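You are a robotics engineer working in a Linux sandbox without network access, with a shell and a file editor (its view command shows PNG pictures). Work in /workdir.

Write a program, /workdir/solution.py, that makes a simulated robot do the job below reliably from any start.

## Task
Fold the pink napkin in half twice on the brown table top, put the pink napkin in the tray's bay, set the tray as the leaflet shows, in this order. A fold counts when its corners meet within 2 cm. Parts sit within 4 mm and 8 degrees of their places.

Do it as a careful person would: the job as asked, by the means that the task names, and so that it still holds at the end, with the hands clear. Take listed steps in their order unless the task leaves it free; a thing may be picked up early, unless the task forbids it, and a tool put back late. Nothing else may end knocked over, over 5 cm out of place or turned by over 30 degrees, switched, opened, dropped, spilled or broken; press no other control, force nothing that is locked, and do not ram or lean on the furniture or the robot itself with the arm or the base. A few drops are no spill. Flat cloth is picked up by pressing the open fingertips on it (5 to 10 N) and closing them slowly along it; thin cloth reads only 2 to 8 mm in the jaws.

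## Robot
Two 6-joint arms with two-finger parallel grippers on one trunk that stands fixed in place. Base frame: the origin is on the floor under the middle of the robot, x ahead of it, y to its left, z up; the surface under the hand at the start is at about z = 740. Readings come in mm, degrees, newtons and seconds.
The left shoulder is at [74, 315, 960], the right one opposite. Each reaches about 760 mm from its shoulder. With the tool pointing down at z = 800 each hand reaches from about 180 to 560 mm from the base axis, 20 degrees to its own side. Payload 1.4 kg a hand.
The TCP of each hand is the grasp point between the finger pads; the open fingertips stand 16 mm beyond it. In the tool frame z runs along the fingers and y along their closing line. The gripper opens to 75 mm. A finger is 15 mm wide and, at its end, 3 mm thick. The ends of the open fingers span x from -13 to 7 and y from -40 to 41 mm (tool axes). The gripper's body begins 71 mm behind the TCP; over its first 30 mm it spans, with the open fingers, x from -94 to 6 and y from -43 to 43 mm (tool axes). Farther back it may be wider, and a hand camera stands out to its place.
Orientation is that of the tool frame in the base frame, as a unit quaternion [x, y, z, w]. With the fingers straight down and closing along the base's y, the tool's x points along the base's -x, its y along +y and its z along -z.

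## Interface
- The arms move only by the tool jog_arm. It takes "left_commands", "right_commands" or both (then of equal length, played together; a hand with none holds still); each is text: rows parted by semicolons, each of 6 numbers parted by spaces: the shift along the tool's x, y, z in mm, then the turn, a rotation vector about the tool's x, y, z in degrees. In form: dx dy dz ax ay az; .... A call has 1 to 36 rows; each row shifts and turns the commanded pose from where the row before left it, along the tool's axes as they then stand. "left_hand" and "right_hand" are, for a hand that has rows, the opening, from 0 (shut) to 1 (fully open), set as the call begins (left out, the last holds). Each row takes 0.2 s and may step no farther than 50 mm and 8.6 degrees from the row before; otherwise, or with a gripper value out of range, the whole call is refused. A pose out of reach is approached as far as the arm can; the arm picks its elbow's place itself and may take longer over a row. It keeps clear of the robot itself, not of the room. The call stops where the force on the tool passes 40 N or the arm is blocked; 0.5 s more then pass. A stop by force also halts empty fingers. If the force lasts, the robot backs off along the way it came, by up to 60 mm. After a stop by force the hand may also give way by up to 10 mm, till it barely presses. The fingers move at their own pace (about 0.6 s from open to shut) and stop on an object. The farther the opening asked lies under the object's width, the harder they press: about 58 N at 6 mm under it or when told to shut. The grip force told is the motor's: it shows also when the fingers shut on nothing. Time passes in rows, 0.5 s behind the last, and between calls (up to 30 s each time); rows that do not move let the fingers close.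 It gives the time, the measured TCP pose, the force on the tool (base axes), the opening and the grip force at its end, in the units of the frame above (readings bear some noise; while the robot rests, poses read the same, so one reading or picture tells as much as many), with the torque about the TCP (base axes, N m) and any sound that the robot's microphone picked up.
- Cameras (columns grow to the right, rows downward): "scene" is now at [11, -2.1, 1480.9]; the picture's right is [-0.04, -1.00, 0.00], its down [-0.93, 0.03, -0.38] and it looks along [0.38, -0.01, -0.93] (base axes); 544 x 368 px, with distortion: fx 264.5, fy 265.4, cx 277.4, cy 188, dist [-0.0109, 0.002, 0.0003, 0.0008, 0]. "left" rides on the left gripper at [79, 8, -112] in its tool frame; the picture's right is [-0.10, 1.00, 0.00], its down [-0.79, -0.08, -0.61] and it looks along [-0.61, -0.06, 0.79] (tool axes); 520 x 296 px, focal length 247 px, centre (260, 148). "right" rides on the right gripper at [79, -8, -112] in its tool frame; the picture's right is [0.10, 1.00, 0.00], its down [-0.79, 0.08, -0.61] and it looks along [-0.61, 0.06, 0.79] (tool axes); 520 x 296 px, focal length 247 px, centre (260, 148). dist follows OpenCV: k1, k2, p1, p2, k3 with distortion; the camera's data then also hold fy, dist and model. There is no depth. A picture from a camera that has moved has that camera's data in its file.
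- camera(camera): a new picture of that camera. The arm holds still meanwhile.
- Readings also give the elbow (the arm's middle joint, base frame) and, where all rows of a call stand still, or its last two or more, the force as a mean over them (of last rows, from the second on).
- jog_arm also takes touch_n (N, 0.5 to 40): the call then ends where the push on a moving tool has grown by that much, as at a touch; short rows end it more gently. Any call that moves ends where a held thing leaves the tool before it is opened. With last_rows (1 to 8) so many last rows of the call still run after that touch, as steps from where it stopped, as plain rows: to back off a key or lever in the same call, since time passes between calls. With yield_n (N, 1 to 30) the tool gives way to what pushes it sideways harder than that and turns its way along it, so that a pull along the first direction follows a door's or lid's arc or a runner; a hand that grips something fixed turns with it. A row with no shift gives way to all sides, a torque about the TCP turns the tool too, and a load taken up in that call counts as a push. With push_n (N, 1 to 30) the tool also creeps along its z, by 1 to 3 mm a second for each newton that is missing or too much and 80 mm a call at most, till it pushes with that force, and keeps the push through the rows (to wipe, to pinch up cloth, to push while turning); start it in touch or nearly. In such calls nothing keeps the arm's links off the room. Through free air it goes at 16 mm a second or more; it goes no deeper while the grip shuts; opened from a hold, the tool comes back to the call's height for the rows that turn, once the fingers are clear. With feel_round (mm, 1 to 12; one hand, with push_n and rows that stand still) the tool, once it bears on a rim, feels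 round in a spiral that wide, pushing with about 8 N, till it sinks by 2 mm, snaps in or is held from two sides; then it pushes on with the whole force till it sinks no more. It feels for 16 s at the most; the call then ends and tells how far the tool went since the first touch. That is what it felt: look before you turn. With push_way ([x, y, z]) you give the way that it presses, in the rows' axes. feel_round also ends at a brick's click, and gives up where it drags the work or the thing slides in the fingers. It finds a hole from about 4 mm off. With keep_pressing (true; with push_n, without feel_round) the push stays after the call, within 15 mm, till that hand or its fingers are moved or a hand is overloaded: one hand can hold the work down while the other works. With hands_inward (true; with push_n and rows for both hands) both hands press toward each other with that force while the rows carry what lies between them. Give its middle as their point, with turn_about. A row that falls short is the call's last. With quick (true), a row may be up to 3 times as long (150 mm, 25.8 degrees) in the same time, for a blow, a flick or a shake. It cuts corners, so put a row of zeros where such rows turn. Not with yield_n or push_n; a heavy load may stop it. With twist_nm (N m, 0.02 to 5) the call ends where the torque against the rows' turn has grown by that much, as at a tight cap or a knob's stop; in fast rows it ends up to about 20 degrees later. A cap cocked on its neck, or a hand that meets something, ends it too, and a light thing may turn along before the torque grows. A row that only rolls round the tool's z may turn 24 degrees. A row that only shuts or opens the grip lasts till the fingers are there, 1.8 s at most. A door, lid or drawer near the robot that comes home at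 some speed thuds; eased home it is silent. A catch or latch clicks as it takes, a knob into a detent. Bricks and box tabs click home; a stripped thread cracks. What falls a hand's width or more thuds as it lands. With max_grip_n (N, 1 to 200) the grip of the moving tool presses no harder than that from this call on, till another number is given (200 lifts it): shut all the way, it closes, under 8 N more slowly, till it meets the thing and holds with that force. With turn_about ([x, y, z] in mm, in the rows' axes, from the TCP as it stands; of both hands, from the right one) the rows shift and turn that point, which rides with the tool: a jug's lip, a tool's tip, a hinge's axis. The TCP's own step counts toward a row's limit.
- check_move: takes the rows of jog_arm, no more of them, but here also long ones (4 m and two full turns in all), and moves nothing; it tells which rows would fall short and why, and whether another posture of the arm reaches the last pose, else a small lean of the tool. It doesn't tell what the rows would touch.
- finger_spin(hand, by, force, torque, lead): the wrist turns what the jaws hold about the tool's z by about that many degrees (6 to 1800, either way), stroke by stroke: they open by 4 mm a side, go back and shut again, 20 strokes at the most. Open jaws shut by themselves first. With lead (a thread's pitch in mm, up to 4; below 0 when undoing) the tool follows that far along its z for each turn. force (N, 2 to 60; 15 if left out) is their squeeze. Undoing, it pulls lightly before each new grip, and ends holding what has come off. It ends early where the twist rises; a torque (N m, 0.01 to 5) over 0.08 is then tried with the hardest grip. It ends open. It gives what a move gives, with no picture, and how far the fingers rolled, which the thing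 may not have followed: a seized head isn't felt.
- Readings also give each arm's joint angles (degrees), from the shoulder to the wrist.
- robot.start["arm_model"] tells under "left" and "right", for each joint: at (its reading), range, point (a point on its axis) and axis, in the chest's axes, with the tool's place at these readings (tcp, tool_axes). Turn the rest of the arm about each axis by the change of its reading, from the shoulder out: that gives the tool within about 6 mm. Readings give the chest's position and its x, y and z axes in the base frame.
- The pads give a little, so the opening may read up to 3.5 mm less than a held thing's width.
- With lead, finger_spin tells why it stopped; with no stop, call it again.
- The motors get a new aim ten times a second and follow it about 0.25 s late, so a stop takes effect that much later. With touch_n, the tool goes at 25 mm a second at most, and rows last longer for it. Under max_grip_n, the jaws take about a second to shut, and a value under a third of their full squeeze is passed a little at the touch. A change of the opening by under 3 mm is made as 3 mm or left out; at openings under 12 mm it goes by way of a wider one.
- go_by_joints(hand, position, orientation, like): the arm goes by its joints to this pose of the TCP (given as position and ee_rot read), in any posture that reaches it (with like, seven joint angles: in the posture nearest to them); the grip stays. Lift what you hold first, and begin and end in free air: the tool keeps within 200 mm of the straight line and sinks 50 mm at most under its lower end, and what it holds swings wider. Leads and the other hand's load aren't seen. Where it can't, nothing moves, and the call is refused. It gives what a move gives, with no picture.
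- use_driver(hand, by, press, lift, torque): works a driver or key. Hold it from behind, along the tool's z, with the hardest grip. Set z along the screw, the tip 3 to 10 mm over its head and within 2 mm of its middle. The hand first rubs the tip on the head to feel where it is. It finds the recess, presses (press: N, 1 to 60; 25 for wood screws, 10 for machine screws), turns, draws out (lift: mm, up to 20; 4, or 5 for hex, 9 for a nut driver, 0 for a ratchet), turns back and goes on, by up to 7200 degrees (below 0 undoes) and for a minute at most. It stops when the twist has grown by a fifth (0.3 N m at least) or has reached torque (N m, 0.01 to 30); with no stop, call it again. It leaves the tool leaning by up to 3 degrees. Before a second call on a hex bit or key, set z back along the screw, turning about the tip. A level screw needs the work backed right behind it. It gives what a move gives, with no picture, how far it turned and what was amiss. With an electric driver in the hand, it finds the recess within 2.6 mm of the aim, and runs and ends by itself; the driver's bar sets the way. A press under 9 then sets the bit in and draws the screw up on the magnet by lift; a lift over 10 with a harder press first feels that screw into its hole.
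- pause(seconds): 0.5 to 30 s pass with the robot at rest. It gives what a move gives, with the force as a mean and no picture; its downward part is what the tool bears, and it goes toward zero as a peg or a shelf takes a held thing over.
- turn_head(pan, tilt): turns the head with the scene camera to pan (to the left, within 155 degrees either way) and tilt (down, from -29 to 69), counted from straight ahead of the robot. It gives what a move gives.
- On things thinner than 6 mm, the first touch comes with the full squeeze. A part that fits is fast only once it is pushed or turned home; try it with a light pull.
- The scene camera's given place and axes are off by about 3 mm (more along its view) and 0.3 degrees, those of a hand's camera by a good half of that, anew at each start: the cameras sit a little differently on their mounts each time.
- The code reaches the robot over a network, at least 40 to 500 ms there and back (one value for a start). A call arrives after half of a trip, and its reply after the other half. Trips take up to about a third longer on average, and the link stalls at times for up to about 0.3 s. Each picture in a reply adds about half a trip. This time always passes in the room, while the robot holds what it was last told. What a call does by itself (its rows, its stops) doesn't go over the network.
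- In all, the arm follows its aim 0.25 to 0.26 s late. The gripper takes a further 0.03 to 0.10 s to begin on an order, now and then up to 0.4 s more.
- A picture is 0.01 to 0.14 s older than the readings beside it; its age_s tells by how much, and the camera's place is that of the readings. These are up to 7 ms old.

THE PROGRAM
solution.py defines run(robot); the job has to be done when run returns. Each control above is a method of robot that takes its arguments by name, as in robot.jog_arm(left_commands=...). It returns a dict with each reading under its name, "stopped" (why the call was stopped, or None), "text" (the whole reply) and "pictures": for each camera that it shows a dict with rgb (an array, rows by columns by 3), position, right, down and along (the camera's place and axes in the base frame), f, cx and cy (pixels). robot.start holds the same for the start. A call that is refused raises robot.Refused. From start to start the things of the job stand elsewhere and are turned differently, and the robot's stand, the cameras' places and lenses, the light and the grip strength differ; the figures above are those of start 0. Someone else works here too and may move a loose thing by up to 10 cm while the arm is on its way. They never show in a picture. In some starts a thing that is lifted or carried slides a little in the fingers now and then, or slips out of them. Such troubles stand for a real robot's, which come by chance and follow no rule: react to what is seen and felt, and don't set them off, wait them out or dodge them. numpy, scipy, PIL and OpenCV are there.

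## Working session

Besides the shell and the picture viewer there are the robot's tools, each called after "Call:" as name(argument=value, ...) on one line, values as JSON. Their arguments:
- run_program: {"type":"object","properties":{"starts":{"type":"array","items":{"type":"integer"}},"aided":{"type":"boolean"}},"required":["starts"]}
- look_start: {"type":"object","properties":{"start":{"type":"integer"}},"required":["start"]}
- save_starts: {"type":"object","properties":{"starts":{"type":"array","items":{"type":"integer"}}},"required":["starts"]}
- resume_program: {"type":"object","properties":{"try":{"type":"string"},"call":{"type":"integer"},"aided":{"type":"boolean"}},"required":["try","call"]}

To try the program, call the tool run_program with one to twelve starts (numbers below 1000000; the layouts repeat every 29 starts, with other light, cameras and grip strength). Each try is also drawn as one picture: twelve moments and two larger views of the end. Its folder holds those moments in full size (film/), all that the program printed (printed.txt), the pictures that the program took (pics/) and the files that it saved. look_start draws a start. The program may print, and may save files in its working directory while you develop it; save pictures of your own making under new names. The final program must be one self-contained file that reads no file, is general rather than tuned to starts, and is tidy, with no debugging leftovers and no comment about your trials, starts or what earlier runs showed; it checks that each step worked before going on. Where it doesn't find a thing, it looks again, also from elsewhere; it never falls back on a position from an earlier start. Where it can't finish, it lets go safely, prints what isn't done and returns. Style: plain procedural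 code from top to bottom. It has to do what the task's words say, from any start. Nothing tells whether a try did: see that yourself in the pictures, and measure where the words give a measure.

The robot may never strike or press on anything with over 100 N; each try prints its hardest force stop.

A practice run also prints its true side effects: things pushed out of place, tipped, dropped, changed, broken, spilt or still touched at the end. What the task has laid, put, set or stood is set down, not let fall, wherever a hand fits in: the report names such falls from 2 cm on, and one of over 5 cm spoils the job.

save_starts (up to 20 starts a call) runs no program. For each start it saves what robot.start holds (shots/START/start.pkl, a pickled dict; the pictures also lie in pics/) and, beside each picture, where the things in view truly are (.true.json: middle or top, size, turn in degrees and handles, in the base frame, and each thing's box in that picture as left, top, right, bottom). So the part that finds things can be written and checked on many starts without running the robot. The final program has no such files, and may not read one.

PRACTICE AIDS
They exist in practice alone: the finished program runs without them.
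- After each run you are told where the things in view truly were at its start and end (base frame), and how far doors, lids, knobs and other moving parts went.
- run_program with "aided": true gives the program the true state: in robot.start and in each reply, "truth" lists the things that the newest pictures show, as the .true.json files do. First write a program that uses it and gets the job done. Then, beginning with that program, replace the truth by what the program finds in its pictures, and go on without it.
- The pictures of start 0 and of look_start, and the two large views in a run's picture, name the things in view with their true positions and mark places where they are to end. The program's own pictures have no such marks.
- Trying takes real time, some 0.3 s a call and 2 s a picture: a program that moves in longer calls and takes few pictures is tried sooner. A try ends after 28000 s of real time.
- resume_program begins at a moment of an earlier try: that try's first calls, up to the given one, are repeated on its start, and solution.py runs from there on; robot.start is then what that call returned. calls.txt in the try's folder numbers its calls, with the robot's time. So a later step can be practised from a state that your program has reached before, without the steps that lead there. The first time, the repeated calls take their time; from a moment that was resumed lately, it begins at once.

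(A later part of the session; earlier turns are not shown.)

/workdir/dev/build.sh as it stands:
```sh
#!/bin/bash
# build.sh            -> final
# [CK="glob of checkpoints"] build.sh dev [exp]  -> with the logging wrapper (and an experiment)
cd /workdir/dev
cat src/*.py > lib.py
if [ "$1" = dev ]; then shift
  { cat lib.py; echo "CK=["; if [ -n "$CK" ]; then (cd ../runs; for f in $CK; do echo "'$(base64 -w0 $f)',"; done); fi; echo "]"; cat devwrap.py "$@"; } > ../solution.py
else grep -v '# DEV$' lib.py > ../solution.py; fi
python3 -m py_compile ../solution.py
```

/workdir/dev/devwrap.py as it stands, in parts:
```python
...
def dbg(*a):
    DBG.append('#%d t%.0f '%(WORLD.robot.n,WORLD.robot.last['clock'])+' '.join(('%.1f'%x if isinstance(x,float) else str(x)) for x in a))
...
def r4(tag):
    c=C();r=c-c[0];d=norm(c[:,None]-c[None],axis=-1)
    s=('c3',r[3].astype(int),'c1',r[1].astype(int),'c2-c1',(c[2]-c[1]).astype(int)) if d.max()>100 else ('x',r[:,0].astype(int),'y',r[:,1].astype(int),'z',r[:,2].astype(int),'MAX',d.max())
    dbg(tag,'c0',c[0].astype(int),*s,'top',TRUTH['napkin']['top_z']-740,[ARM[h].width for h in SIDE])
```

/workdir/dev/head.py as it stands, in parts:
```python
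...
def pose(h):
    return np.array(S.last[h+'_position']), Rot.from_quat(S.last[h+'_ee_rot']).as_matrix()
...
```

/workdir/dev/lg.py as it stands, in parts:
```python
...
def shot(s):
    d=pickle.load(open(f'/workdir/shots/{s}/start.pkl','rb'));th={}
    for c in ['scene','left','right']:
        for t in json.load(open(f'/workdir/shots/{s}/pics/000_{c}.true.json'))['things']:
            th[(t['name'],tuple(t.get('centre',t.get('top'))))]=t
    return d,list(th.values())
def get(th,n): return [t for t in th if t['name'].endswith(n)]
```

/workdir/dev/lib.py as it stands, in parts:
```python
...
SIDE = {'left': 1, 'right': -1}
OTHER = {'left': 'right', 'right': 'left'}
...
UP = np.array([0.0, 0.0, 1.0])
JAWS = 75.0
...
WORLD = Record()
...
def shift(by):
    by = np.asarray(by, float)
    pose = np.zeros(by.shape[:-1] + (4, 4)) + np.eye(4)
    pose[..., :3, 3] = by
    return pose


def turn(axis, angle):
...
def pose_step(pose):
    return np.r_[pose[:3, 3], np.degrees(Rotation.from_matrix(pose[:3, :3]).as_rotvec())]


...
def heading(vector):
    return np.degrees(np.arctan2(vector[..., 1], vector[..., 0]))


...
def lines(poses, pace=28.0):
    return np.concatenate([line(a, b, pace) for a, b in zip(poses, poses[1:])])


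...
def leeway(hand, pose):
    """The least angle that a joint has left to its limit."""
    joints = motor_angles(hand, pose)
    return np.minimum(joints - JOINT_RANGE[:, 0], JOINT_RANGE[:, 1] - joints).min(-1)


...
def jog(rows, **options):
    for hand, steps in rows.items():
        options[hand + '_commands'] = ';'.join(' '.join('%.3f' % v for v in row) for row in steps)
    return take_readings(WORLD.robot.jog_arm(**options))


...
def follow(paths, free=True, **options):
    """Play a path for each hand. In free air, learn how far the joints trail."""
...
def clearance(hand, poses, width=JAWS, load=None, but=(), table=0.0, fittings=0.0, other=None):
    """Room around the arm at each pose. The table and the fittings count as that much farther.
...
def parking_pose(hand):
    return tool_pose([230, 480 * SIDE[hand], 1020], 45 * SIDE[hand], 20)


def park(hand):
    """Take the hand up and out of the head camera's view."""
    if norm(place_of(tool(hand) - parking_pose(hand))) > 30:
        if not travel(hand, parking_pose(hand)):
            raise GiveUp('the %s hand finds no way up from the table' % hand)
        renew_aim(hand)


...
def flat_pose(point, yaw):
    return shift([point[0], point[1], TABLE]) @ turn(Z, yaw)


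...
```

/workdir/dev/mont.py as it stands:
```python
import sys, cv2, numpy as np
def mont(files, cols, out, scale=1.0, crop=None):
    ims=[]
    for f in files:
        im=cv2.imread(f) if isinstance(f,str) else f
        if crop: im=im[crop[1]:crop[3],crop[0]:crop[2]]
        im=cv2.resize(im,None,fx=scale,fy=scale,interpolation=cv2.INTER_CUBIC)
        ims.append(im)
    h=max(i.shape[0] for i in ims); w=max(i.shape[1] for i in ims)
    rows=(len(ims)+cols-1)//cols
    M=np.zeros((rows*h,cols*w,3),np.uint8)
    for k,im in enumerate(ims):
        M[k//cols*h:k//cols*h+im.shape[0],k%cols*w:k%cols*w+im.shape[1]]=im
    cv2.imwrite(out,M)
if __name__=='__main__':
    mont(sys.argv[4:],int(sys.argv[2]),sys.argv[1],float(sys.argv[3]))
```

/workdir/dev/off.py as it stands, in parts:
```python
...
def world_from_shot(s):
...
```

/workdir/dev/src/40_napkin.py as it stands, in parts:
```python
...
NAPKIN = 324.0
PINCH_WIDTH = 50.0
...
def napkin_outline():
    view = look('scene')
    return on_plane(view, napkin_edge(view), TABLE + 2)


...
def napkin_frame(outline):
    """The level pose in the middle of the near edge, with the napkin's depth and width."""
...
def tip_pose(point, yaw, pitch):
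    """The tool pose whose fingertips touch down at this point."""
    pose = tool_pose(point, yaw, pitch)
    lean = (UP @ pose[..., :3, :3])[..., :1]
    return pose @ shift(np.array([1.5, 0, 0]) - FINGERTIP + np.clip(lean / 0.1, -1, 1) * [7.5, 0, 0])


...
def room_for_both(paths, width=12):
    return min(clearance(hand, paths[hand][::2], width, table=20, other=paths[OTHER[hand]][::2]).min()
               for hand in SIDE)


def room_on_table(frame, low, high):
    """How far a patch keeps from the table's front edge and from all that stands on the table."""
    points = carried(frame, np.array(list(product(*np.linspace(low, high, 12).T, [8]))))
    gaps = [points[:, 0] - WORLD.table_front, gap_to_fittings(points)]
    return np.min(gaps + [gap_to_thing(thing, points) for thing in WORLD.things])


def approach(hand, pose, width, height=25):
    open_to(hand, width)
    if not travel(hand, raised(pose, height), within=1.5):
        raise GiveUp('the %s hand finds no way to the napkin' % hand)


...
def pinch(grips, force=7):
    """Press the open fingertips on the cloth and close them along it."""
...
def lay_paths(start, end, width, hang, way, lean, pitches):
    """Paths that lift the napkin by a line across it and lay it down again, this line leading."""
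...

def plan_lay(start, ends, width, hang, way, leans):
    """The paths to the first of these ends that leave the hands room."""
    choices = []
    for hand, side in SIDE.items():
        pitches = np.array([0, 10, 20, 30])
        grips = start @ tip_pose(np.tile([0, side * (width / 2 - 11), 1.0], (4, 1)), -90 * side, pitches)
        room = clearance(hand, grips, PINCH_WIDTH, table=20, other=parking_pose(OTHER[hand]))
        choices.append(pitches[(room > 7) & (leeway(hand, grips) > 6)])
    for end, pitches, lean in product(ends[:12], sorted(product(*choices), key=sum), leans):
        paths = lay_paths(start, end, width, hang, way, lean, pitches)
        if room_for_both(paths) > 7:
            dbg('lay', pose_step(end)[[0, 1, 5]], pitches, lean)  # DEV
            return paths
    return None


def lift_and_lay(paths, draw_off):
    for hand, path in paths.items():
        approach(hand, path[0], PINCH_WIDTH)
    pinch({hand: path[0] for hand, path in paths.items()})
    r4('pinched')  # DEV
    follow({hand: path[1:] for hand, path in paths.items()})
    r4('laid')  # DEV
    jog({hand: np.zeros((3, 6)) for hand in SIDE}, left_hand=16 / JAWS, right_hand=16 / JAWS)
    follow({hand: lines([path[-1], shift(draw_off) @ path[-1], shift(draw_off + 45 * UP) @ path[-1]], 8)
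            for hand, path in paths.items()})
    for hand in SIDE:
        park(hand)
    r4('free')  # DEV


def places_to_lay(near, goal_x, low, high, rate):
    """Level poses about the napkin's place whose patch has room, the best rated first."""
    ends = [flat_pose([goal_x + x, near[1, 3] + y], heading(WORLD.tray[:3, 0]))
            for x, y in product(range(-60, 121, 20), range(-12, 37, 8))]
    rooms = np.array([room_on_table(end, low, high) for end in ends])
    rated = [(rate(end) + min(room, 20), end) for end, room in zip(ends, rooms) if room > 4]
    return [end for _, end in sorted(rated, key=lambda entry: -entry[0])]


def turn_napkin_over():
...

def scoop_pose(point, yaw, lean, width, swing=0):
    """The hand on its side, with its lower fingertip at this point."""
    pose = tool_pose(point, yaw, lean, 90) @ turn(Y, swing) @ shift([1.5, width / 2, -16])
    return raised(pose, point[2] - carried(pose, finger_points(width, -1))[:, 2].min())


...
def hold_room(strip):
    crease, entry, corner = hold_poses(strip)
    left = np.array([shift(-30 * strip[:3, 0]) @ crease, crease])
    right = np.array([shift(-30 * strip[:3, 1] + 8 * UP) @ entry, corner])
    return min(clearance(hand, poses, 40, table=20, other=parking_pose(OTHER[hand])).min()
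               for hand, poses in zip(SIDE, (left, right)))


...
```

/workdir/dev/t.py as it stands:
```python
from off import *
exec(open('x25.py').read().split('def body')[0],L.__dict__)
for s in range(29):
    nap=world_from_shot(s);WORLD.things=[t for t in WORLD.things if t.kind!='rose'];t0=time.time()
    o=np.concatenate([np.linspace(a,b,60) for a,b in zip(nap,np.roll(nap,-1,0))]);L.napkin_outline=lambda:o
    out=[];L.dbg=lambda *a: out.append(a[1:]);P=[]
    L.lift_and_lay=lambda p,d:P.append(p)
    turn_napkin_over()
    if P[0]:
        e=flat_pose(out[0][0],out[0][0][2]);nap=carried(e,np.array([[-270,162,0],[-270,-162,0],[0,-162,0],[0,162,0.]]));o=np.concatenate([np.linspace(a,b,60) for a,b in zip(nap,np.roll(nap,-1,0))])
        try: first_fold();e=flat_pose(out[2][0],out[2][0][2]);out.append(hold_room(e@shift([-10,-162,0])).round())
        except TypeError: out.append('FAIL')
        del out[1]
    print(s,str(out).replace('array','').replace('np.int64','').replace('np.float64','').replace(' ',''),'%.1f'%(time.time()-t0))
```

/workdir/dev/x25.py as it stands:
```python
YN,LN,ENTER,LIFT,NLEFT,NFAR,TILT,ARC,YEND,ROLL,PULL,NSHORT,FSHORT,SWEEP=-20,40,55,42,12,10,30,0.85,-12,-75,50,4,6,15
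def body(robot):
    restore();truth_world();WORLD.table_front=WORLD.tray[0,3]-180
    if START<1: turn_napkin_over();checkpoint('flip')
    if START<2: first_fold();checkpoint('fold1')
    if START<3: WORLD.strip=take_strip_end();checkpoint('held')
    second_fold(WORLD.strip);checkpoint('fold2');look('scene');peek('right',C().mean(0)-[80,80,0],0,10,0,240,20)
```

View /workdir/dev/m.png

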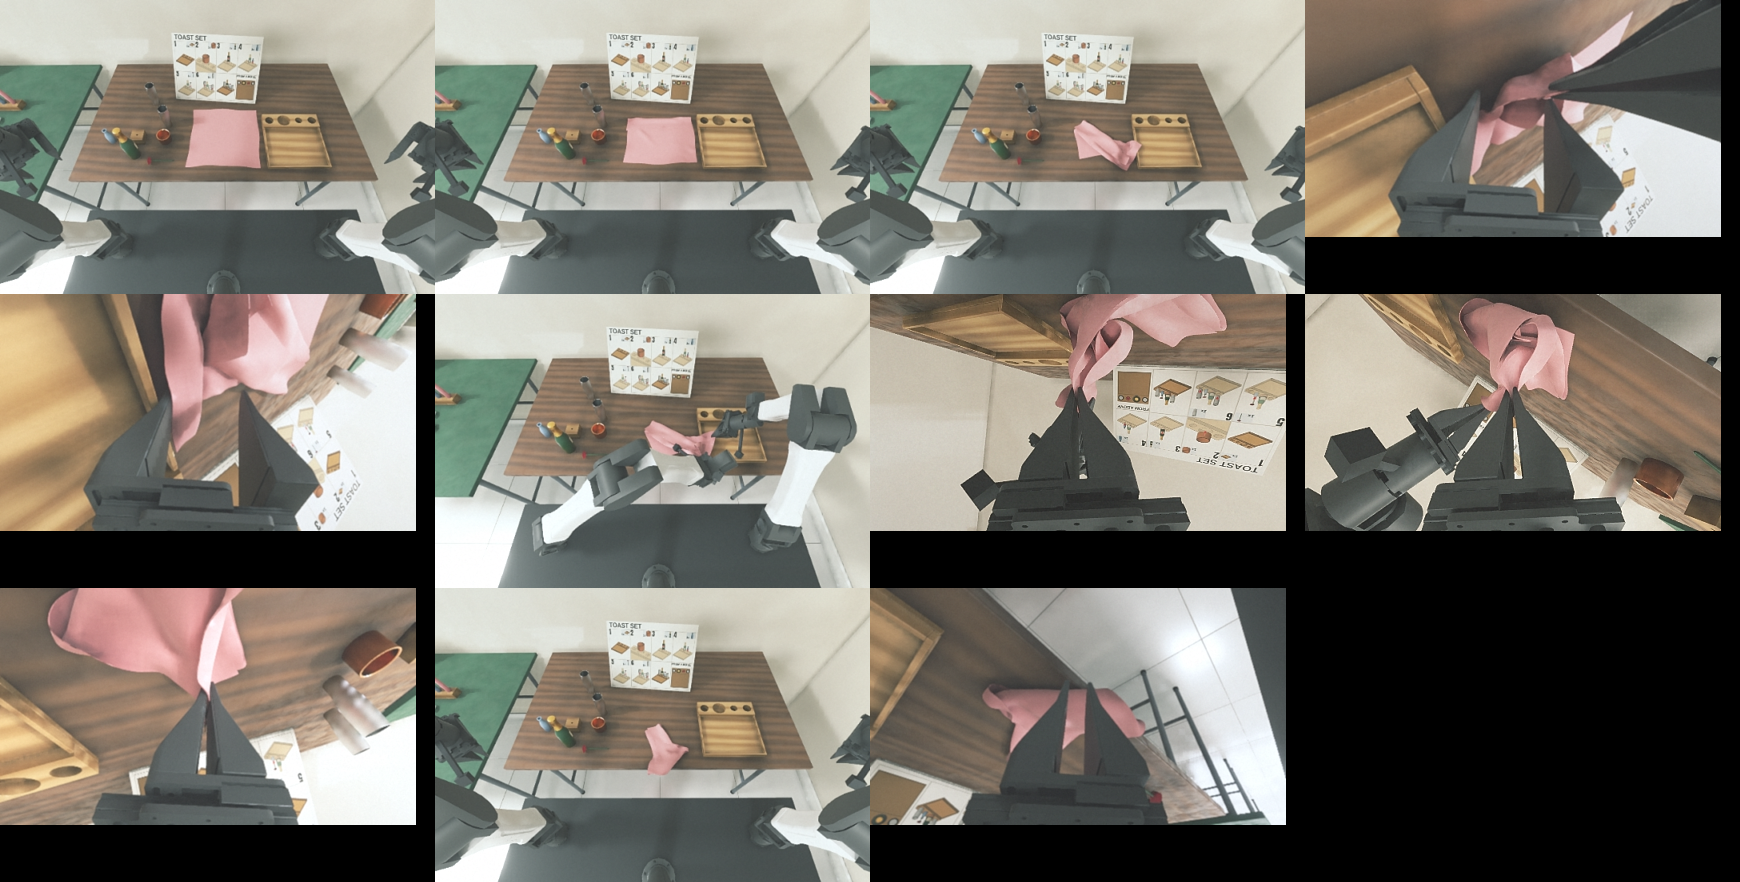

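```bash
cd /workdir/runs; for r in 028* 029* 030* 047* 048* 049* 052*; do echo "== $r"; cut -c1-190 $r/dbg.txt | tail -14; done
```

```text
== 028_start2
#42 t83 fold plan [11.  11.   0.   0.   0.  15.  23.8] room 16.7
#58 t125 hang left [12 -8  2] right [ 9 -7  3] near far [323 322] top 163.0 [1.6, 2.2]
#59 t131 laid left [ 2 -7  1] right [ 1 -7  1] near far [324 324] top 22.0 [1.7, 2.2]
#61 t135 free left [ 2 -7  1] right [ 1 -7  2] near far [323 323] top 16.0 [15.7, 16.2]
#65 t150 CHECKPOINT fold1
== 029_start20
#42 t88 fold plan [11.  11.   0.   0.   0.  15.  16.2] room 19.7
#59 t126 hang left [36 -6  5] right [ 0 -8  3] near far [323 323] top 160.0 [1.8, 1.8]
#60 t132 laid left [ 2 -7  1] right [-1 -7  2] near far [323 323] top 23.0 [1.8, 1.8]
#62 t136 free left [ 2 -7  1] right [-1 -7  2] near far [323 323] top 16.0 [15.8, 15.8]
#66 t152 CHECKPOINT fold1
== 030_start21
#42 t83 fold plan [11.  11.   0.   0.   0.  30.  24.4] room 17.5
#63 t129 hang left [  9 -10   5] right [ 7 -8  5] near far [323 321] top 168.0 [2.1, 2.2]
#64 t135 laid left [ 0 -7  1] right [-1 -8  2] near far [322 323] top 23.0 [2.1, 2.2]
#66 t139 free left [ 0 -8  1] right [-2 -9  2] near far [322 323] top 16.0 [16.1, 16.2]
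#70 t152 CHECKPOINT fold1
== 047_start20
#111 t245 (52, 9, 9, 12, 10) far bot/top [ 3.  26.1] near bot/top [19.9 21.9] w 2.2 pose [ 2.   0.5  0.7 -0.3  0.2] [ 3.6  2.9  0.4 -0.9  0.6] after -28.1 -9.0 310.8 291.0
#126 t271 (52, 1, 9, 12, 10) far bot/top [ 1.  28.8] near bot/top [18.5 13.5] w 3.0 pose [-1.7  0.7  1.5 -0.1 -0.3] [ 0.8  5.   0.9 -0.9  0.2] after -35.1 -14.9 319.7 300.2
#135 t289 (52, 0, 9, 12, 10) far bot/top [ 5.1 28.3] near bot/top [10.9  9.8] w 12.4 pose [-0.4 -0.9  0.8  0.1 -0.2] [ 2.2  6.3  0.3 -1.2  0.1] after -40.7 -17.0 311.2 287.3
#158 t321 (52, 9, 5, 12, 10) far bot/top [-13.3 -23.3] near bot/top [23.7 16.7] w 0.0 pose [-3.2 -2.8  0.4  0.7 -0.6] [-1.5  1.1  0.9 -0.3 -0.3] after -32.8 -23.9 316.9 307.0
#177 t355 (52, 9, 9, 4, 10) far bot/top [10.6 23.8] near bot/top [-2.9  8.6] w 2.3 pose [ 0.3  1.3  1.5 -0.2  0. ] [ 1.1  1.2  1.6 -0.2  0.2] after -30.5 -12.2 313.9 296.0
#195 t381 (52, 9, 9, 30, 10) far bot/top [16.8 36.7] near bot/top [25.4 19.5] w 10.1 pose [ 0.5  1.8  0.9 -0.3  0.1] [ 0.6  3.   0.7 -0.4  0.4] after -40.1 -18.0 307.9 286.1
#221 t422 (75, 12, 9, 12, 10) far bot/top [28.8 45.7] near bot/top [ 3.9 33.3] w 2.5 pose [-0.1  0.8  1.9 -0.1 -0.1] [ 2.8  1.8  1.2 -0.2  0.5] after -45.8 7.5 286.0 233.0
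#236 t444 (75, 1, 9, 12, 10) far bot/top [ 5. 44.] near bot/top [ 6. 37.] w 2.0 pose [-1.   0.1  1.7  0.  -0.1] [ 1.2  2.1  1.5 -0.4  0.4] after -58.0 19.0 288.0 211.0
#251 t472 (36, 6, 9, 12, 10) far bot/top [ 9. 20.] near bot/top [ 1. 10.] w 2.2 pose [-0.7  0.3  1.7  0.  -0.3] [-0.1  1.8  2.1 -0.5 -0.2] after -55.1 17.9 286.0 213.0
#274 t508 (52, 9, 9, 12, 0) far bot/top [-0.  30.9] near bot/top [ 7.1 31.1] w 2.8 pose [-0.1 -0.2  1.8 -0.3 -0.2] [ 1.5 -0.9  2.  -0.2  0.3] after -68.7 27.3 281.0 185.0
== 048_start21
#71 t152 start b [569 160 741] [ 0 -8  1] a [ 565 -162  741] [-2 -9  2] top 16.0 MAX 331.1 [16.1, 16.2]
#71 t152 [[ 422.8  149.4  741. ]
 [ 411.4 -172.5  741. ]
 [ 569.2 -171.5  741. ]
 [ 570.3  158.7  741. ]]
#71 t152 room [4.] 44.1
#80 t169 under b [569 160 741] [ 0 -8  1] a [ 565 -162  741] [-2 -9  2] top 16.0 MAX 331.1 [40.1, 16.2]
#80 t169 [-10.9  -6.4 -14.1   0.9  -1.2   1.1]
#85 t181 room [-99.] -7.7
== 049_start21
#112 t207 in c0 [564 160 741] [ 1 -8  1] c1 [ 565 -164  741] [-2 -7  2] top 50.0 MAX 331.0 [1.7, 49.7]
#114 t211 traced c0 [564 160 741] [ 1 -8  1] c1 [ 571 -157  741] [ 1 -5  8] top 31.0 MAX 322.2 [1.7, 49.4]
#115 t214 F shut c0 [564 160 741] [ 1 -8  1] c1 [ 572 -155  741] [ 3 -5  8] top 29.0 MAX 320.3 [1.7, 2.1]
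#115 t214 CHECKPOINT held
#115 t214 [-59.9  21.7  -1.1] [-132.1   39.5   20.4]
#115 t214 lean 29 room [-12.1 -17.  -15.8 -10.3 -14.4 -10.7   0.5  14.2   9.6 -99. ] 1.2
#117 t217 go c0 [568 153 741] [ 0 -8  1] c1 [ 557 -118  821] [15 19 19] top 123.0 MAX 282.8 [1.7, 2.1]
#119 t220 go c0 [568 150 741] [ 0 -9  1] c1 [549  -5 851] [ 7  4 12] top 166.0 MAX 194.5 [1.7, 2.1]
#121 t225 go c0 [569 153 741] [ 1 -8  1] c1 [569 127 772] [ 3 -2  5] top 51.0 MAX 45.7 [1.6, 2.1]
#123 t228 SHORT ['left hand out of reach, approached as far as the arm can: row 3 (row 3: joint 6 at its end (1 is at the shoulder); short by 8.0 mm and 0.0 degrees)']
#124 t229 N free c0 [570 153 741] [ 0 -8  1] c1 [569 127 773] [ 4 -2  4] top 57.0 MAX 45.7 [15.6, 2.1]
#126 t232 free c0 [569 153 741] [ 0 -8  1] c1 [566 128 775] [ 0 -5 10] top 46.0 MAX 53.3 [15.6, 16.1]
#130 t244 CHECKPOINT fold2
#133 t249 end c0 [569 153 741] [ 0 -8  0] c1 [571 150 747] [-7 26 -6] top 34.0 MAX 31.4 [15.6, 16.1]
== 052_start21
#92 t194 F at [-12.2  16.4 -30. ] 1.3
#94 t198 F shut c0 [566 141 741] c3 [ 1 -8  1] c1 [ -18 -300   34] c2-c1 [-3 -6  9] top 44.0 MAX 309.7 [1.9, 2.1]
#94 t198 CHECKPOINT held
#94 t198 room [(np.float64(35.0), np.float64(47.0)), (np.float64(22.0), np.float64(38.0))]
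#96 t204 hang c0 [ 468 -118  795] c3 [-2 -1 13] c1 [  8 -33 301] c2-c1 [-7 -8  6] top 362.0 MAX 309.7 [1.9, 2.0]
#96 t204 room [(np.float64(37.0), np.float64(41.0)), (np.float64(37.0), np.float64(38.0))]
#98 t210 mid c0 [449 -72 741] c3 [-5 18  0] c1 [ 40 102 186] c2-c1 [-4 -7  8] top 195.0 MAX 219.0 [1.9, 2.0]
#98 t210 B err [10.4 -6.4  1. ] [ 15.4 -24.4   1. ] M2 [-143.2   34.9    0. ]
#98 t210 room [(np.float64(-12.0), np.float64(41.0)), (np.float64(35.0), np.float64(48.0))]
#99 t216 laid c0 [439 -95 741] c3 [ 5 43  0] c1 [ 1 27 44] c2-c1 [-2 -7 10] top 55.0 MAX 59.0 [1.9, 2.0]
#103 t220 SHORT ["left hand out of reach, approached as far as the arm can: row 5 (row 5: the arm would meet the robot's body; short by 5.0 mm and 0.0 degrees)"]
#105 t222 free c0 [438 -95 741] c3 [ 6 43 -1] c1 [9 8 0] c2-c1 [-5 -1 27] top 42.0 MAX 45.7 [13.9, 14.0]
#109 t237 CHECKPOINT fold2
#112 t242 end c0 [438 -95 741] c3 [ 6 43 -1] c1 [9 8 0] c2-c1 [ -3 -10   3] top 42.0 MAX 45.2 [13.9, 14.0]
```

```bash
cd /workdir/dev; cat > t2.py <<'E'
from off import *
for s in range(29):
    nap=world_from_shot(s)
    print(s,'tray',WORLD.tray[:2,3].astype(int),'nap x',int(nap[:,0].min()),int(nap[:,0].max()),'y',int(nap[:,1].min()),int(nap[:,1].max()),'leaf',WORLD.leaflet[:2,3].astype(int),' '.join('%s%d,%d'%(t.kind[:2],t.pose[0,3],t.pose[1,3]) for t in sorted(WORLD.things,key=lambda t:t.pose[1,3])))
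E
python3 t2.py
```

```text
0 tray [ 400 -225] nap x 258 584 y -59 274 leaf [609 107] ro233,215 fl416,327 va288,340 bo603,378 sl311,423 bl410,485 fl604,490
1 tray [ 350 -325] nap x 216 556 y -177 171 leaf [558  73] sl201,209 bo278,215 ro226,249 va594,345 bl360,385 fl230,414 fl472,445
2 tray [ 450 -375] nap x 290 618 y -205 119 leaf [643 -43] sl312,185 fl422,195 bo583,229 va331,293 bl460,335 fl482,460 ro482,463
3 tray [ 350 -275] nap x 208 534 y -109 224 leaf [601  32] ro421,196 sl239,268 bo562,297 va344,343 fl444,355 fl235,391 bl360,435
4 tray [ 500 -325] nap x 383 719 y -176 166 leaf [744  -5] fl553,214 sl384,266 fl582,306 bo503,307 va430,343 bl510,385 ro707,416
5 tray [ 400 -375] nap x 217 556 y -218 115 leaf [581 -51] fl586,163 bo424,164 fl672,218 sl336,234 va275,311 bl410,335 ro308,358
6 tray [ 500 -275] nap x 400 724 y -116 214 leaf [749  48] bo528,261 fl606,280 sl443,311 fl682,405 bl510,435 va442,495 ro533,516
7 tray [ 450 -225] nap x 336 666 y -56 268 leaf [691 106] fl369,297 va565,308 bo493,328 sl347,378 bl460,485 ro661,518 fl349,572
8 tray [ 500 -325] nap x 357 695 y -178 166 leaf [720  -6] sl343,218 fl579,256 bo749,272 fl441,288 bl510,385 va408,386 ro678,426
9 tray [ 450 -425] nap x 308 634 y -259 74 leaf [659 -92] ro454,68 fl535,146 bo621,155 sl346,203 va652,219 bl460,285 fl363,344
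10 tray [ 450 -425] nap x 308 634 y -259 74 leaf [659 -92] fl684,60 va486,107 ro393,121 sl699,171 fl511,198 bo356,279 bl460,285
11 tray [ 400 -275] nap x 258 584 y -109 224 leaf [609  57] fl357,271 fl517,287 sl250,291 ro479,370 bl414,376 bo326,409 va561,456
12 tray [ 500 -375] nap x 364 689 y -223 103 leaf [714 -60] fl392,172 sl755,194 bo502,239 ro565,240 bl510,335 fl369,345 va529,406
13 tray [ 450 -375] nap x 278 601 y -199 129 leaf [626 -35] fl445,158 va615,168 fl484,230 sl393,252 bl460,335 bo342,347 ro562,389
14 tray [ 500 -425] nap x 358 684 y -259 74 leaf [709 -92] ro373,98 fl516,144 bo661,153 fl362,231 bl510,285 va658,325 sl398,328
15 tray [ 350 -325] nap x 194 520 y -157 175 leaf [545   8] fl456,219 bo300,249 sl554,282 fl244,355 bl360,385 ro478,387 va324,476
16 tray [ 500 -325] nap x 358 684 y -159 174 leaf [709   7] ro571,114 fl364,223 sl668,258 bo758,259 fl453,302 va411,373 bl510,385
17 tray [ 400 -425] nap x 258 584 y -259 74 leaf [609 -92] ro321,26 fl240,151 sl349,155 bo437,183 fl322,246 bl410,285 va477,326
18 tray [ 500 -325] nap x 334 665 y -164 162 leaf [690   0] bo525,255 fl739,267 sl349,332 ro647,338 va482,371 bl604,431 fl492,503
19 tray [ 400 -425] nap x 229 561 y -275 63 leaf [ 586 -106] fl309,113 sl695,143 bo363,192 va494,233 ro365,295 bl388,309 fl458,368
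20 tray [ 450 -275] nap x 335 669 y -114 214 leaf [694  50] bo657,259 va305,267 fl548,333 sl320,359 ro339,403 fl582,415 bl460,435
21 tray [ 500 -325] nap x 365 693 y -172 162 leaf [718  -5] fl594,264 sl510,268 ro454,270 fl742,350 bl510,385 bo432,391 va505,510
22 tray [ 500 -225] nap x 358 684 y -59 274 leaf [709 107] ro403,263 fl565,314 bo733,363 sl394,404 bl510,485 va417,502 fl630,575
23 tray [ 400 -425] nap x 258 584 y -259 74 leaf [609 -92] va250,104 fl319,106 ro460,107 bo296,235 fl540,262 bl410,285 sl321,348
24 tray [ 450 -375] nap x 366 690 y -210 120 leaf [715 -45] fl423,184 sl329,192 va639,226 ro280,304 bo618,318 bl460,335 fl425,430
25 tray [ 400 -325] nap x 258 584 y -159 174 leaf [ 644 -166] ro486,102 fl325,236 va494,245 sl632,247 fl310,377 bl410,385 bo591,390
26 tray [ 400 -375] nap x 306 632 y -217 115 leaf [657 -51] fl659,191 bo444,197 sl342,199 va276,203 ro662,268 bl410,335 fl490,415
27 tray [ 350 -375] nap x 208 534 y -209 124 leaf [ 555 -192] ro422,121 sl285,175 fl597,192 fl513,280 va272,325 bl360,335 bo335,436
28 tray [ 500 -275] nap x 358 684 y -109 224 leaf [709  57] ro520,135 sl434,274 fl557,300 bo672,304 fl417,344 bl510,435 va411,470
```

```bash
cd /workdir/runs; for r in 012* 013* 014* 049* 052* 053* 054*; do echo $r $(stat -c '%w' $r | cut -c12-19) $(ls --time-style=+%T -l $r | awk 'NR>1{print $6}' | sort | sed -n '1p;$p' | tr '\n' ' ') $(tail -1 $r/calls.txt | cut -c1-50); done; ls 054*; nproc; free -g
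```

```text
012_start19 08:03:32 00:00:00 08:05:08 53 111.0 s go_by_joints
012_start4 08:03:32 00:00:00 08:05:01 53 94.0 s go_by_joints
013_start18 08:11:31 00:00:00 08:16:30 139 267.6 s camera
013_start20 08:11:30 00:00:00 08:15:49 101 206.6 s camera
013_start21 08:11:31 00:00:00 08:15:35 114 217.1 s camera
013_start24 08:11:31 00:00:00 08:14:30 86 169.8 s camera
014_start11 08:21:23 00:00:00 08:23:18 58 115.2 s camera
014_start2 08:21:24 00:00:00 08:23:19 59 117.9 s camera
014_start23 08:21:23 00:00:00 08:23:47 62 140.1 s camera
014_start48 08:21:24 00:00:00 08:23:25 56 127.9 s camera
049_start21 11:27:49 00:00:00 11:32:27 133 249.1 s camera
052_start21 11:47:28 00:00:00 11:52:43 112 241.6 s camera
053_start21 11:57:34 00:00:00 12:05:02 178 355.8 s go_by_joints
054_start21 12:15:20 00:00:00 12:24:00 138 317.3 s camera
calls.txt
ck_flip.pkl
ck_fold1.pkl
ck_fold2.pkl
ck_held.pkl
dbg.txt
film
film.png
log.pkl
pics
printed.txt
solution.py
2
               total        used        free      shared  buff/cache   available
Mem:               3           0           3           0           0           3
Swap:              0           0           0
```

```bash
cd /workdir/dev; python3 - <<'E'
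s=open('src/40_napkin.py').read()
a=s.index('def plan_lay');b=s.index('def scoop_pose')
new='''def plan_lay(start, ends, width, hang, way, leans):
    """The paths to the first of these ends that leave the hands room."""
    choices = []
    for hand, side in SIDE.items():
        pitches = np.array([0, 10, 20, 30, -14, -27])
        grips = start @ tip_pose(np.tile([0, side * (width / 2 - 11), 1.0], (6, 1)), -90 * side, pitches)
        room = clearance(hand, grips, PINCH_WIDTH, table=20, other=parking_pose(OTHER[hand]))
        choices.append(pitches[(room > 7) & (leeway(hand, grips) > 6)])
    pairs = sorted(product(choices[0], choices[1][:2]), key=norm)
    for end, lean, pitches in product(ends[:8], leans, pairs):
        paths = lay_paths(start, end, width, hang, way, lean, pitches)
        if room_for_both(paths) > 7:
            dbg('lay', pose_step(end)[[0, 1, 5]], np.array(pitches), lean)  # DEV
            return paths
    return None


def lift_and_lay(paths, width, draw_off):
    for hand, path in paths.items():
        approach(hand, path[0], width)
    pinch({hand: path[0] for hand, path in paths.items()})
    r4('pinched')  # DEV
    follow({hand: path[1:] for hand, path in paths.items()})
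    r4('laid')  # DEV
    jog({hand: np.zeros((3, 6)) for hand in SIDE}, left_hand=16 / JAWS, right_hand=16 / JAWS)
    follow({hand: lines([path[-1], shift(draw_off) @ path[-1], shift(draw_off + 45 * UP) @ path[-1]], 8)
            for hand, path in paths.items()})
    for hand in SIDE:
        park(hand)
    r4('free')  # DEV


def places_to_lay(near, goal_x, low, high, rate):
    """Level poses in line with the napkin whose patch has room, the best rated first."""
    ends = [near @ shift([goal_x - near[0, 3] + x, y, 0]) @ turn(Z, yaw)
            for x, y, yaw in product(range(-40, 81, 20), range(-8, 25, 8), (0, -heading(near[:3, 0])))]
    rooms = np.array([room_on_table(end, low, high) for end in ends])
    rated = [(rate(end) + min(room, 15), end) for end, room in zip(ends, rooms) if room > -2]
    return [end for _, end in sorted(rated, key=lambda entry: -entry[0])]


def turn_napkin_over():
    """Its corners nest best when the folds are made from its other side."""
    near, _, width = napkin_frame(napkin_outline())
    hang = NAPKIN - 29 - 21
    goal_x = max(WORLD.table_front + 20, 235) + hang
    ends = places_to_lay(near, goal_x, (-hang - 5, -width / 2), (15, width / 2),
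                         lambda end: -0.2 * abs(end[0, 3] - goal_x))
    paths = plan_lay(near @ shift([29, 0, 0]), ends, width, hang, 1, (0, 15, 30))
    lift_and_lay(paths, 42, np.array([8, 0, 3]))


def first_fold():
    near, depth, width = napkin_frame(napkin_outline())
    dbg('flat', pose_step(near)[[0, 1, 5]], depth, width)  # DEV
    hang = (NAPKIN - PINCH_WIDTH) / 2
    ends = places_to_lay(near, 380, (-14, -width / 2), (NAPKIN / 2, width / 2),
                         lambda end: min(hold_room(end @ shift([-10, -width / 2, 0])), 14) - 0.1 * abs(end[0, 3] - 385))
    paths = plan_lay(near @ shift([NAPKIN / 2, 0, 0]), ends, width, hang, -1, (30, 15))
    lift_and_lay(paths, PINCH_WIDTH, np.array([-30, 0, 3]))


'''
open('src/40_napkin.py','w').write(s[:a]+new+s[b:])
t=open('t.py').read().replace("lambda p,d:","lambda p,w,d:").replace("[-270,162,0],[-270,-162,0]","[-276,162,0],[-276,-162,0]")
open('t.py','w').write(t)
E
./build.sh; time python3 t.py
```

```text
0 [(([514.,106.8,-0.]),([0,0]),0),(([380.,122.8,0.]),([-14,0]),30),(15.0)] 0.4
1 [] 0.0
2 [(([564.1,-49.8,-0.]),([-14,0]),0),(([380.,-33.8,0.]),([-14,0]),30),(15.0)] 0.6
3 [(([509.,56.5,-0.4]),([0,0]),0),(([380.1,81.3,-0.4]),([0,0]),30),(15.0)] 0.4
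4 [(([614.1,-0.,-0.]),([-14,0]),0),(([380.,16.,0.]),([0,0]),30),(15.0)] 0.6
5 [(([514.,-52.6,-0.]),([10,0]),0),(([380.,-36.6,0.]),([-27,10]),30),(12.0)] 0.5
6 [(([614.,40.6,0.]),([-27,10]),30),(([380.,56.6,0.]),([-27,10]),30),(13.0)] 3.0
7 [(([564.1,99.6,-0.]),([-27,10]),0),(([380.,99.6,0.]),([-27,10]),30),(10.0)] 0.6
8 [(([614.1,-2.7,0.]),([-14,0]),0),(([380.,13.3,0.]),([0,0]),30),(14.0)] 0.6
9 [(([564.,-93.2,-0.]),([-14,0]),0),(([380.,-85.2,0.]),([0,0]),30),(14.0)] 0.6
10 [(([564.,-93.2,-0.]),([-14,0]),0),(([380.,-85.2,0.]),([0,0]),30),(14.0)] 0.6
11 [(([514.,56.8,-0.]),([0,0]),0),(([380.,72.8,0.]),([0,0]),30),(15.0)] 0.4
12 [(([614.,-59.6,0.]),([-14,0]),0),(([380.,-35.6,0.]),([0,0]),30),(15.0)] 0.5
13 [(([564.,-43.,-0.]),([0,0]),0),(([380.,-43.,0.]),([-14,0]),30),(13.0)] 0.5Traceback (most recent call last):
  File "/workdir/dev/t.py", line 11, in <module>
    try: first_fold();e=flat_pose(out[2][0],out[2][0][2]);out.append(hold_room(e@shift([-10,-162,0])).round())
                                  ~~~^^^
IndexError: list index out of range

real	0m10.863s
user	0m10.387s
sys	0m0.485s
```

```bash
cd /workdir/dev; sed -i 's/except TypeError/except (TypeError,IndexError)/; s/del out\[1\]/out[1]=0/; s/for s in range(29)/for s in [int(a) for a in sys.argv[1:]] or range(29)/' t.py; python3 t.py $(seq 14 28); cat > t2.py <<'E'
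from off import *
for s in (1,15,25,27,3):
    nap=world_from_shot(s);print(s,nap[:,:2].ravel(),pose_step(WORLD.leaflet),[ (t['name'],t.get('centre'),t.get('size'),t.get('yaw')) for t in shot(s)[1] if 'leaf' in t['name']])
E
python3 t2.py; python3 mont.py m.png 3 1 ../shots/{1,15,25,27,3,14}/pics/*scene.png
```

```text
14 [(([614.,-93.2,-0.]),([10,0]),0),0,'FAIL'] 0.6
15 [(([509.,7.4,-0.5]),([0,0]),0),0,(([360.1,16.8,0.]),([-27,10]),30),(13.0)] 0.5
16 [(([614.,6.8,0.]),([-14,0]),0),0,(([380.,14.8,0.]),([0,0]),30),(15.0)] 0.5
17 [(([514.,-93.2,-0.]),([-14,0]),0),0,(([380.,-77.2,0.]),([-14,0]),30),(15.0)] 0.5
18 [(([614.1,-5.4,0.]),([-27,10]),0),0,(([380.,18.6,0.]),([-14,0]),30),(17.0)] 0.8
19 [(([514.1,-101.5,-0.]),([0,0]),0),0,(([380.,-77.5,0.]),([-14,0]),30),(15.0)] 0.5
20 [(([564.1,44.4,-0.]),([0,0]),0),0,(([380.,68.4,0.]),([0,0]),30),(17.0)] 0.5
21 [(([614.1,1.1,0.]),([-14,0]),0),0,(([380.,17.1,0.]),([0,0]),30),(15.0)] 0.6
22 [(([614.,106.8,0.]),([0,0]),0),0,(([380.,114.8,0.]),([0,10]),30),(15.0)] 0.5
23 [(([514.,-93.2,-0.]),([0,0]),0),0,(([380.,-77.2,0.]),([-14,0]),30),(15.0)] 0.5
24 [(([564.,-45.3,0.]),([-14,0]),0),0,(([380.,-29.3,0.]),([-14,0]),30),(17.0)] 0.5
25 [(([514.,6.8,0.]),([-14,0]),0),0,(([380.,22.8,0.]),([-14,0]),30),(15.0)] 0.6
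26 [(([514.,-51.7,-0.]),([-27,10]),0),0,(([380.,-27.7,0.]),([-14,0]),30),(15.0)] 0.8
27 [(([509.,-43.5,-0.4]),([0,0]),0),0,(([360.1,-26.6,0.]),([0,0]),30),(13.0)] 0.3
28 [(([614.,56.8,-0.]),([-14,0]),0),0,(([380.,64.8,0.]),([0,0]),30),(15.0)] 0.5
1 [ 236.  171.  216. -152.  538. -177.  556.  145.] [558.1  73.6 740.    0.    0.    2. ] [('leaflet', [654.0, 77.0, 873.0], [420.0, 193.0, 265.0], -88.0)]
15 [ 197.  175.  194. -148.  516. -157.  520.  165.] [545.    8.8 740.    0.    0.    0. ] []
25 [ 260.  174.  258. -150.  581. -159.  584.  165.] [ 644.4 -166.6  740.     0.     0.    -5. ] [('leaflet', [740.0, -175.0, 873.0], [420.0, 193.0, 265.0], -95.0)]
27 [ 210.  124.  208. -200.  531. -209.  534.  115.] [ 555.1 -192.   740.     0.     0.     3. ] [('leaflet', [651.0, -187.0, 873.0], [420.0, 193.0, 265.0], -87.0)]
3 [ 210.  224.  208. -100.  531. -109.  534.  215.] [601.2  32.  740.    0.    0.   -9. ] [('leaflet', [696.0, 17.0, 873.0], [420.0, 193.0, 265.0], -99.0)]
```

View /workdir/dev/m.png

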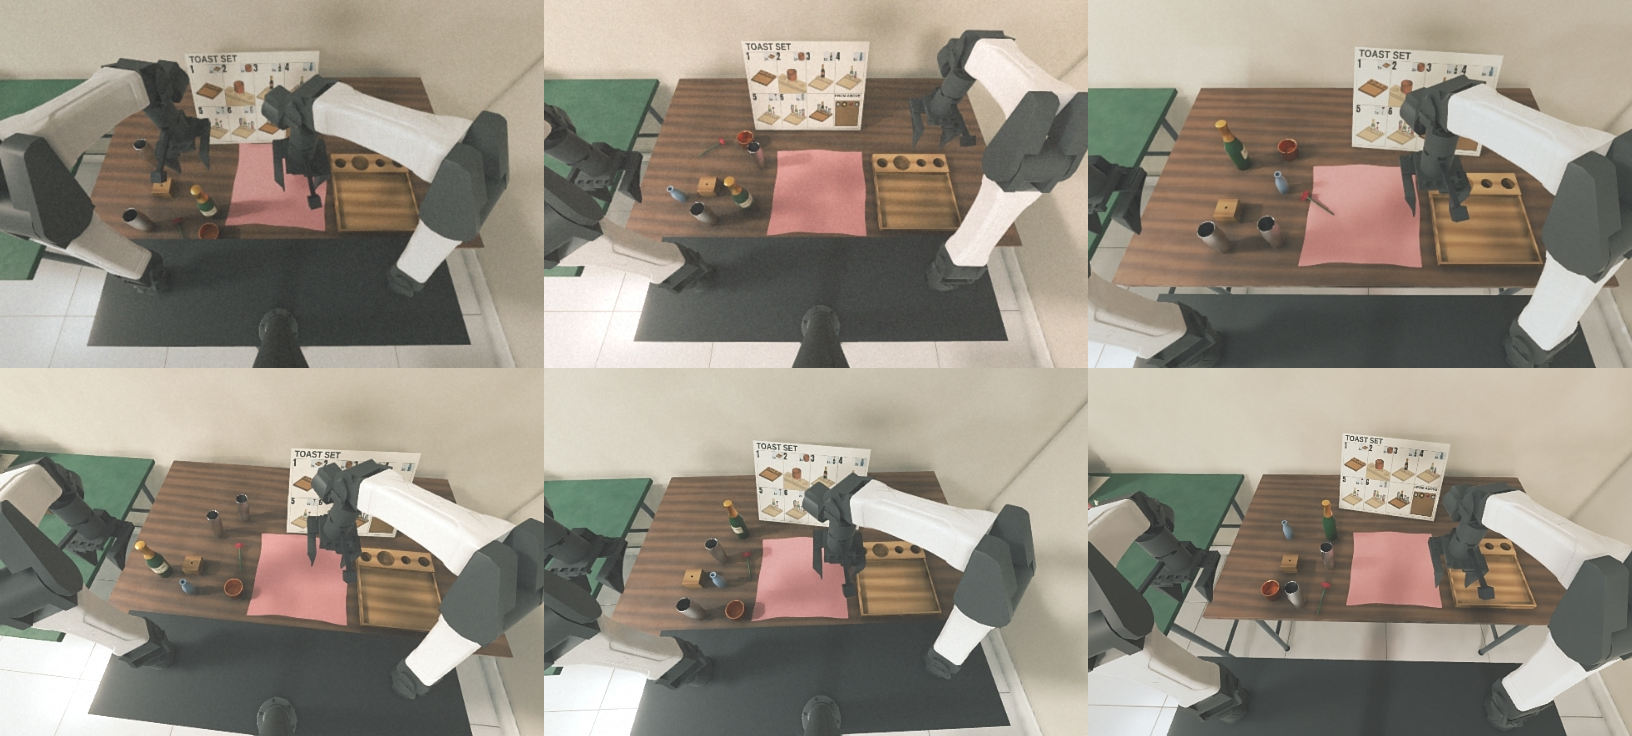

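```bash
cd /workdir/dev; cat > t2.py <<'E'
from off import *
exec(open('x25.py').read().split('def body')[0],L.__dict__)
nap=world_from_shot(1);o=np.concatenate([np.linspace(a,b,60) for a,b in zip(nap,np.roll(nap,-1,0))])
near,_,w=napkin_frame(o);p=np.array([0,10,20,30,-14,-27,-35])
for hand,side in SIDE.items():
  g=near@shift([29,0,0])@tip_pose(np.tile([0,side*151,1.],(7,1)),-90*side,p);print(clearance(hand,g,50,table=20,other=parking_pose(OTHER[hand])),leeway(hand,g))
nap=world_from_shot(14);WORLD.things=[t for t in WORLD.things if t.kind!='rose']
near=flat_pose([338,-93],0)
for hand,side in SIDE.items():
  g=near@shift([162,0,0])@tip_pose(np.tile([0,side*151,1.],(7,1)),-90*side,p);print(clearance(hand,g,50,table=20,other=parking_pose(OTHER[hand])),leeway(hand,g))
E
python3 t2.py
```

```text
[-11.2 -11.6 -12.2 -41.9 -10.5   5.4  21. ] [41.  35.6 30.1 25.9 50.1 42.9 34.9]
[21. 21. 21. 21. 21. 21. 21.] [40.3 33.7 26.3 20.1 51.1 39.6 31. ]
[  2.   -8.4  -5.   -6.4 -99.  -99.  -99. ] [ 15.4  31.1  42.4  51.4  -8.2  -8.2 -10.5]
[21. 21. 21. 21. 21. 21. 21.] [40.6 37.6 33.6 29.2 35.6 27.7 20.9]
```

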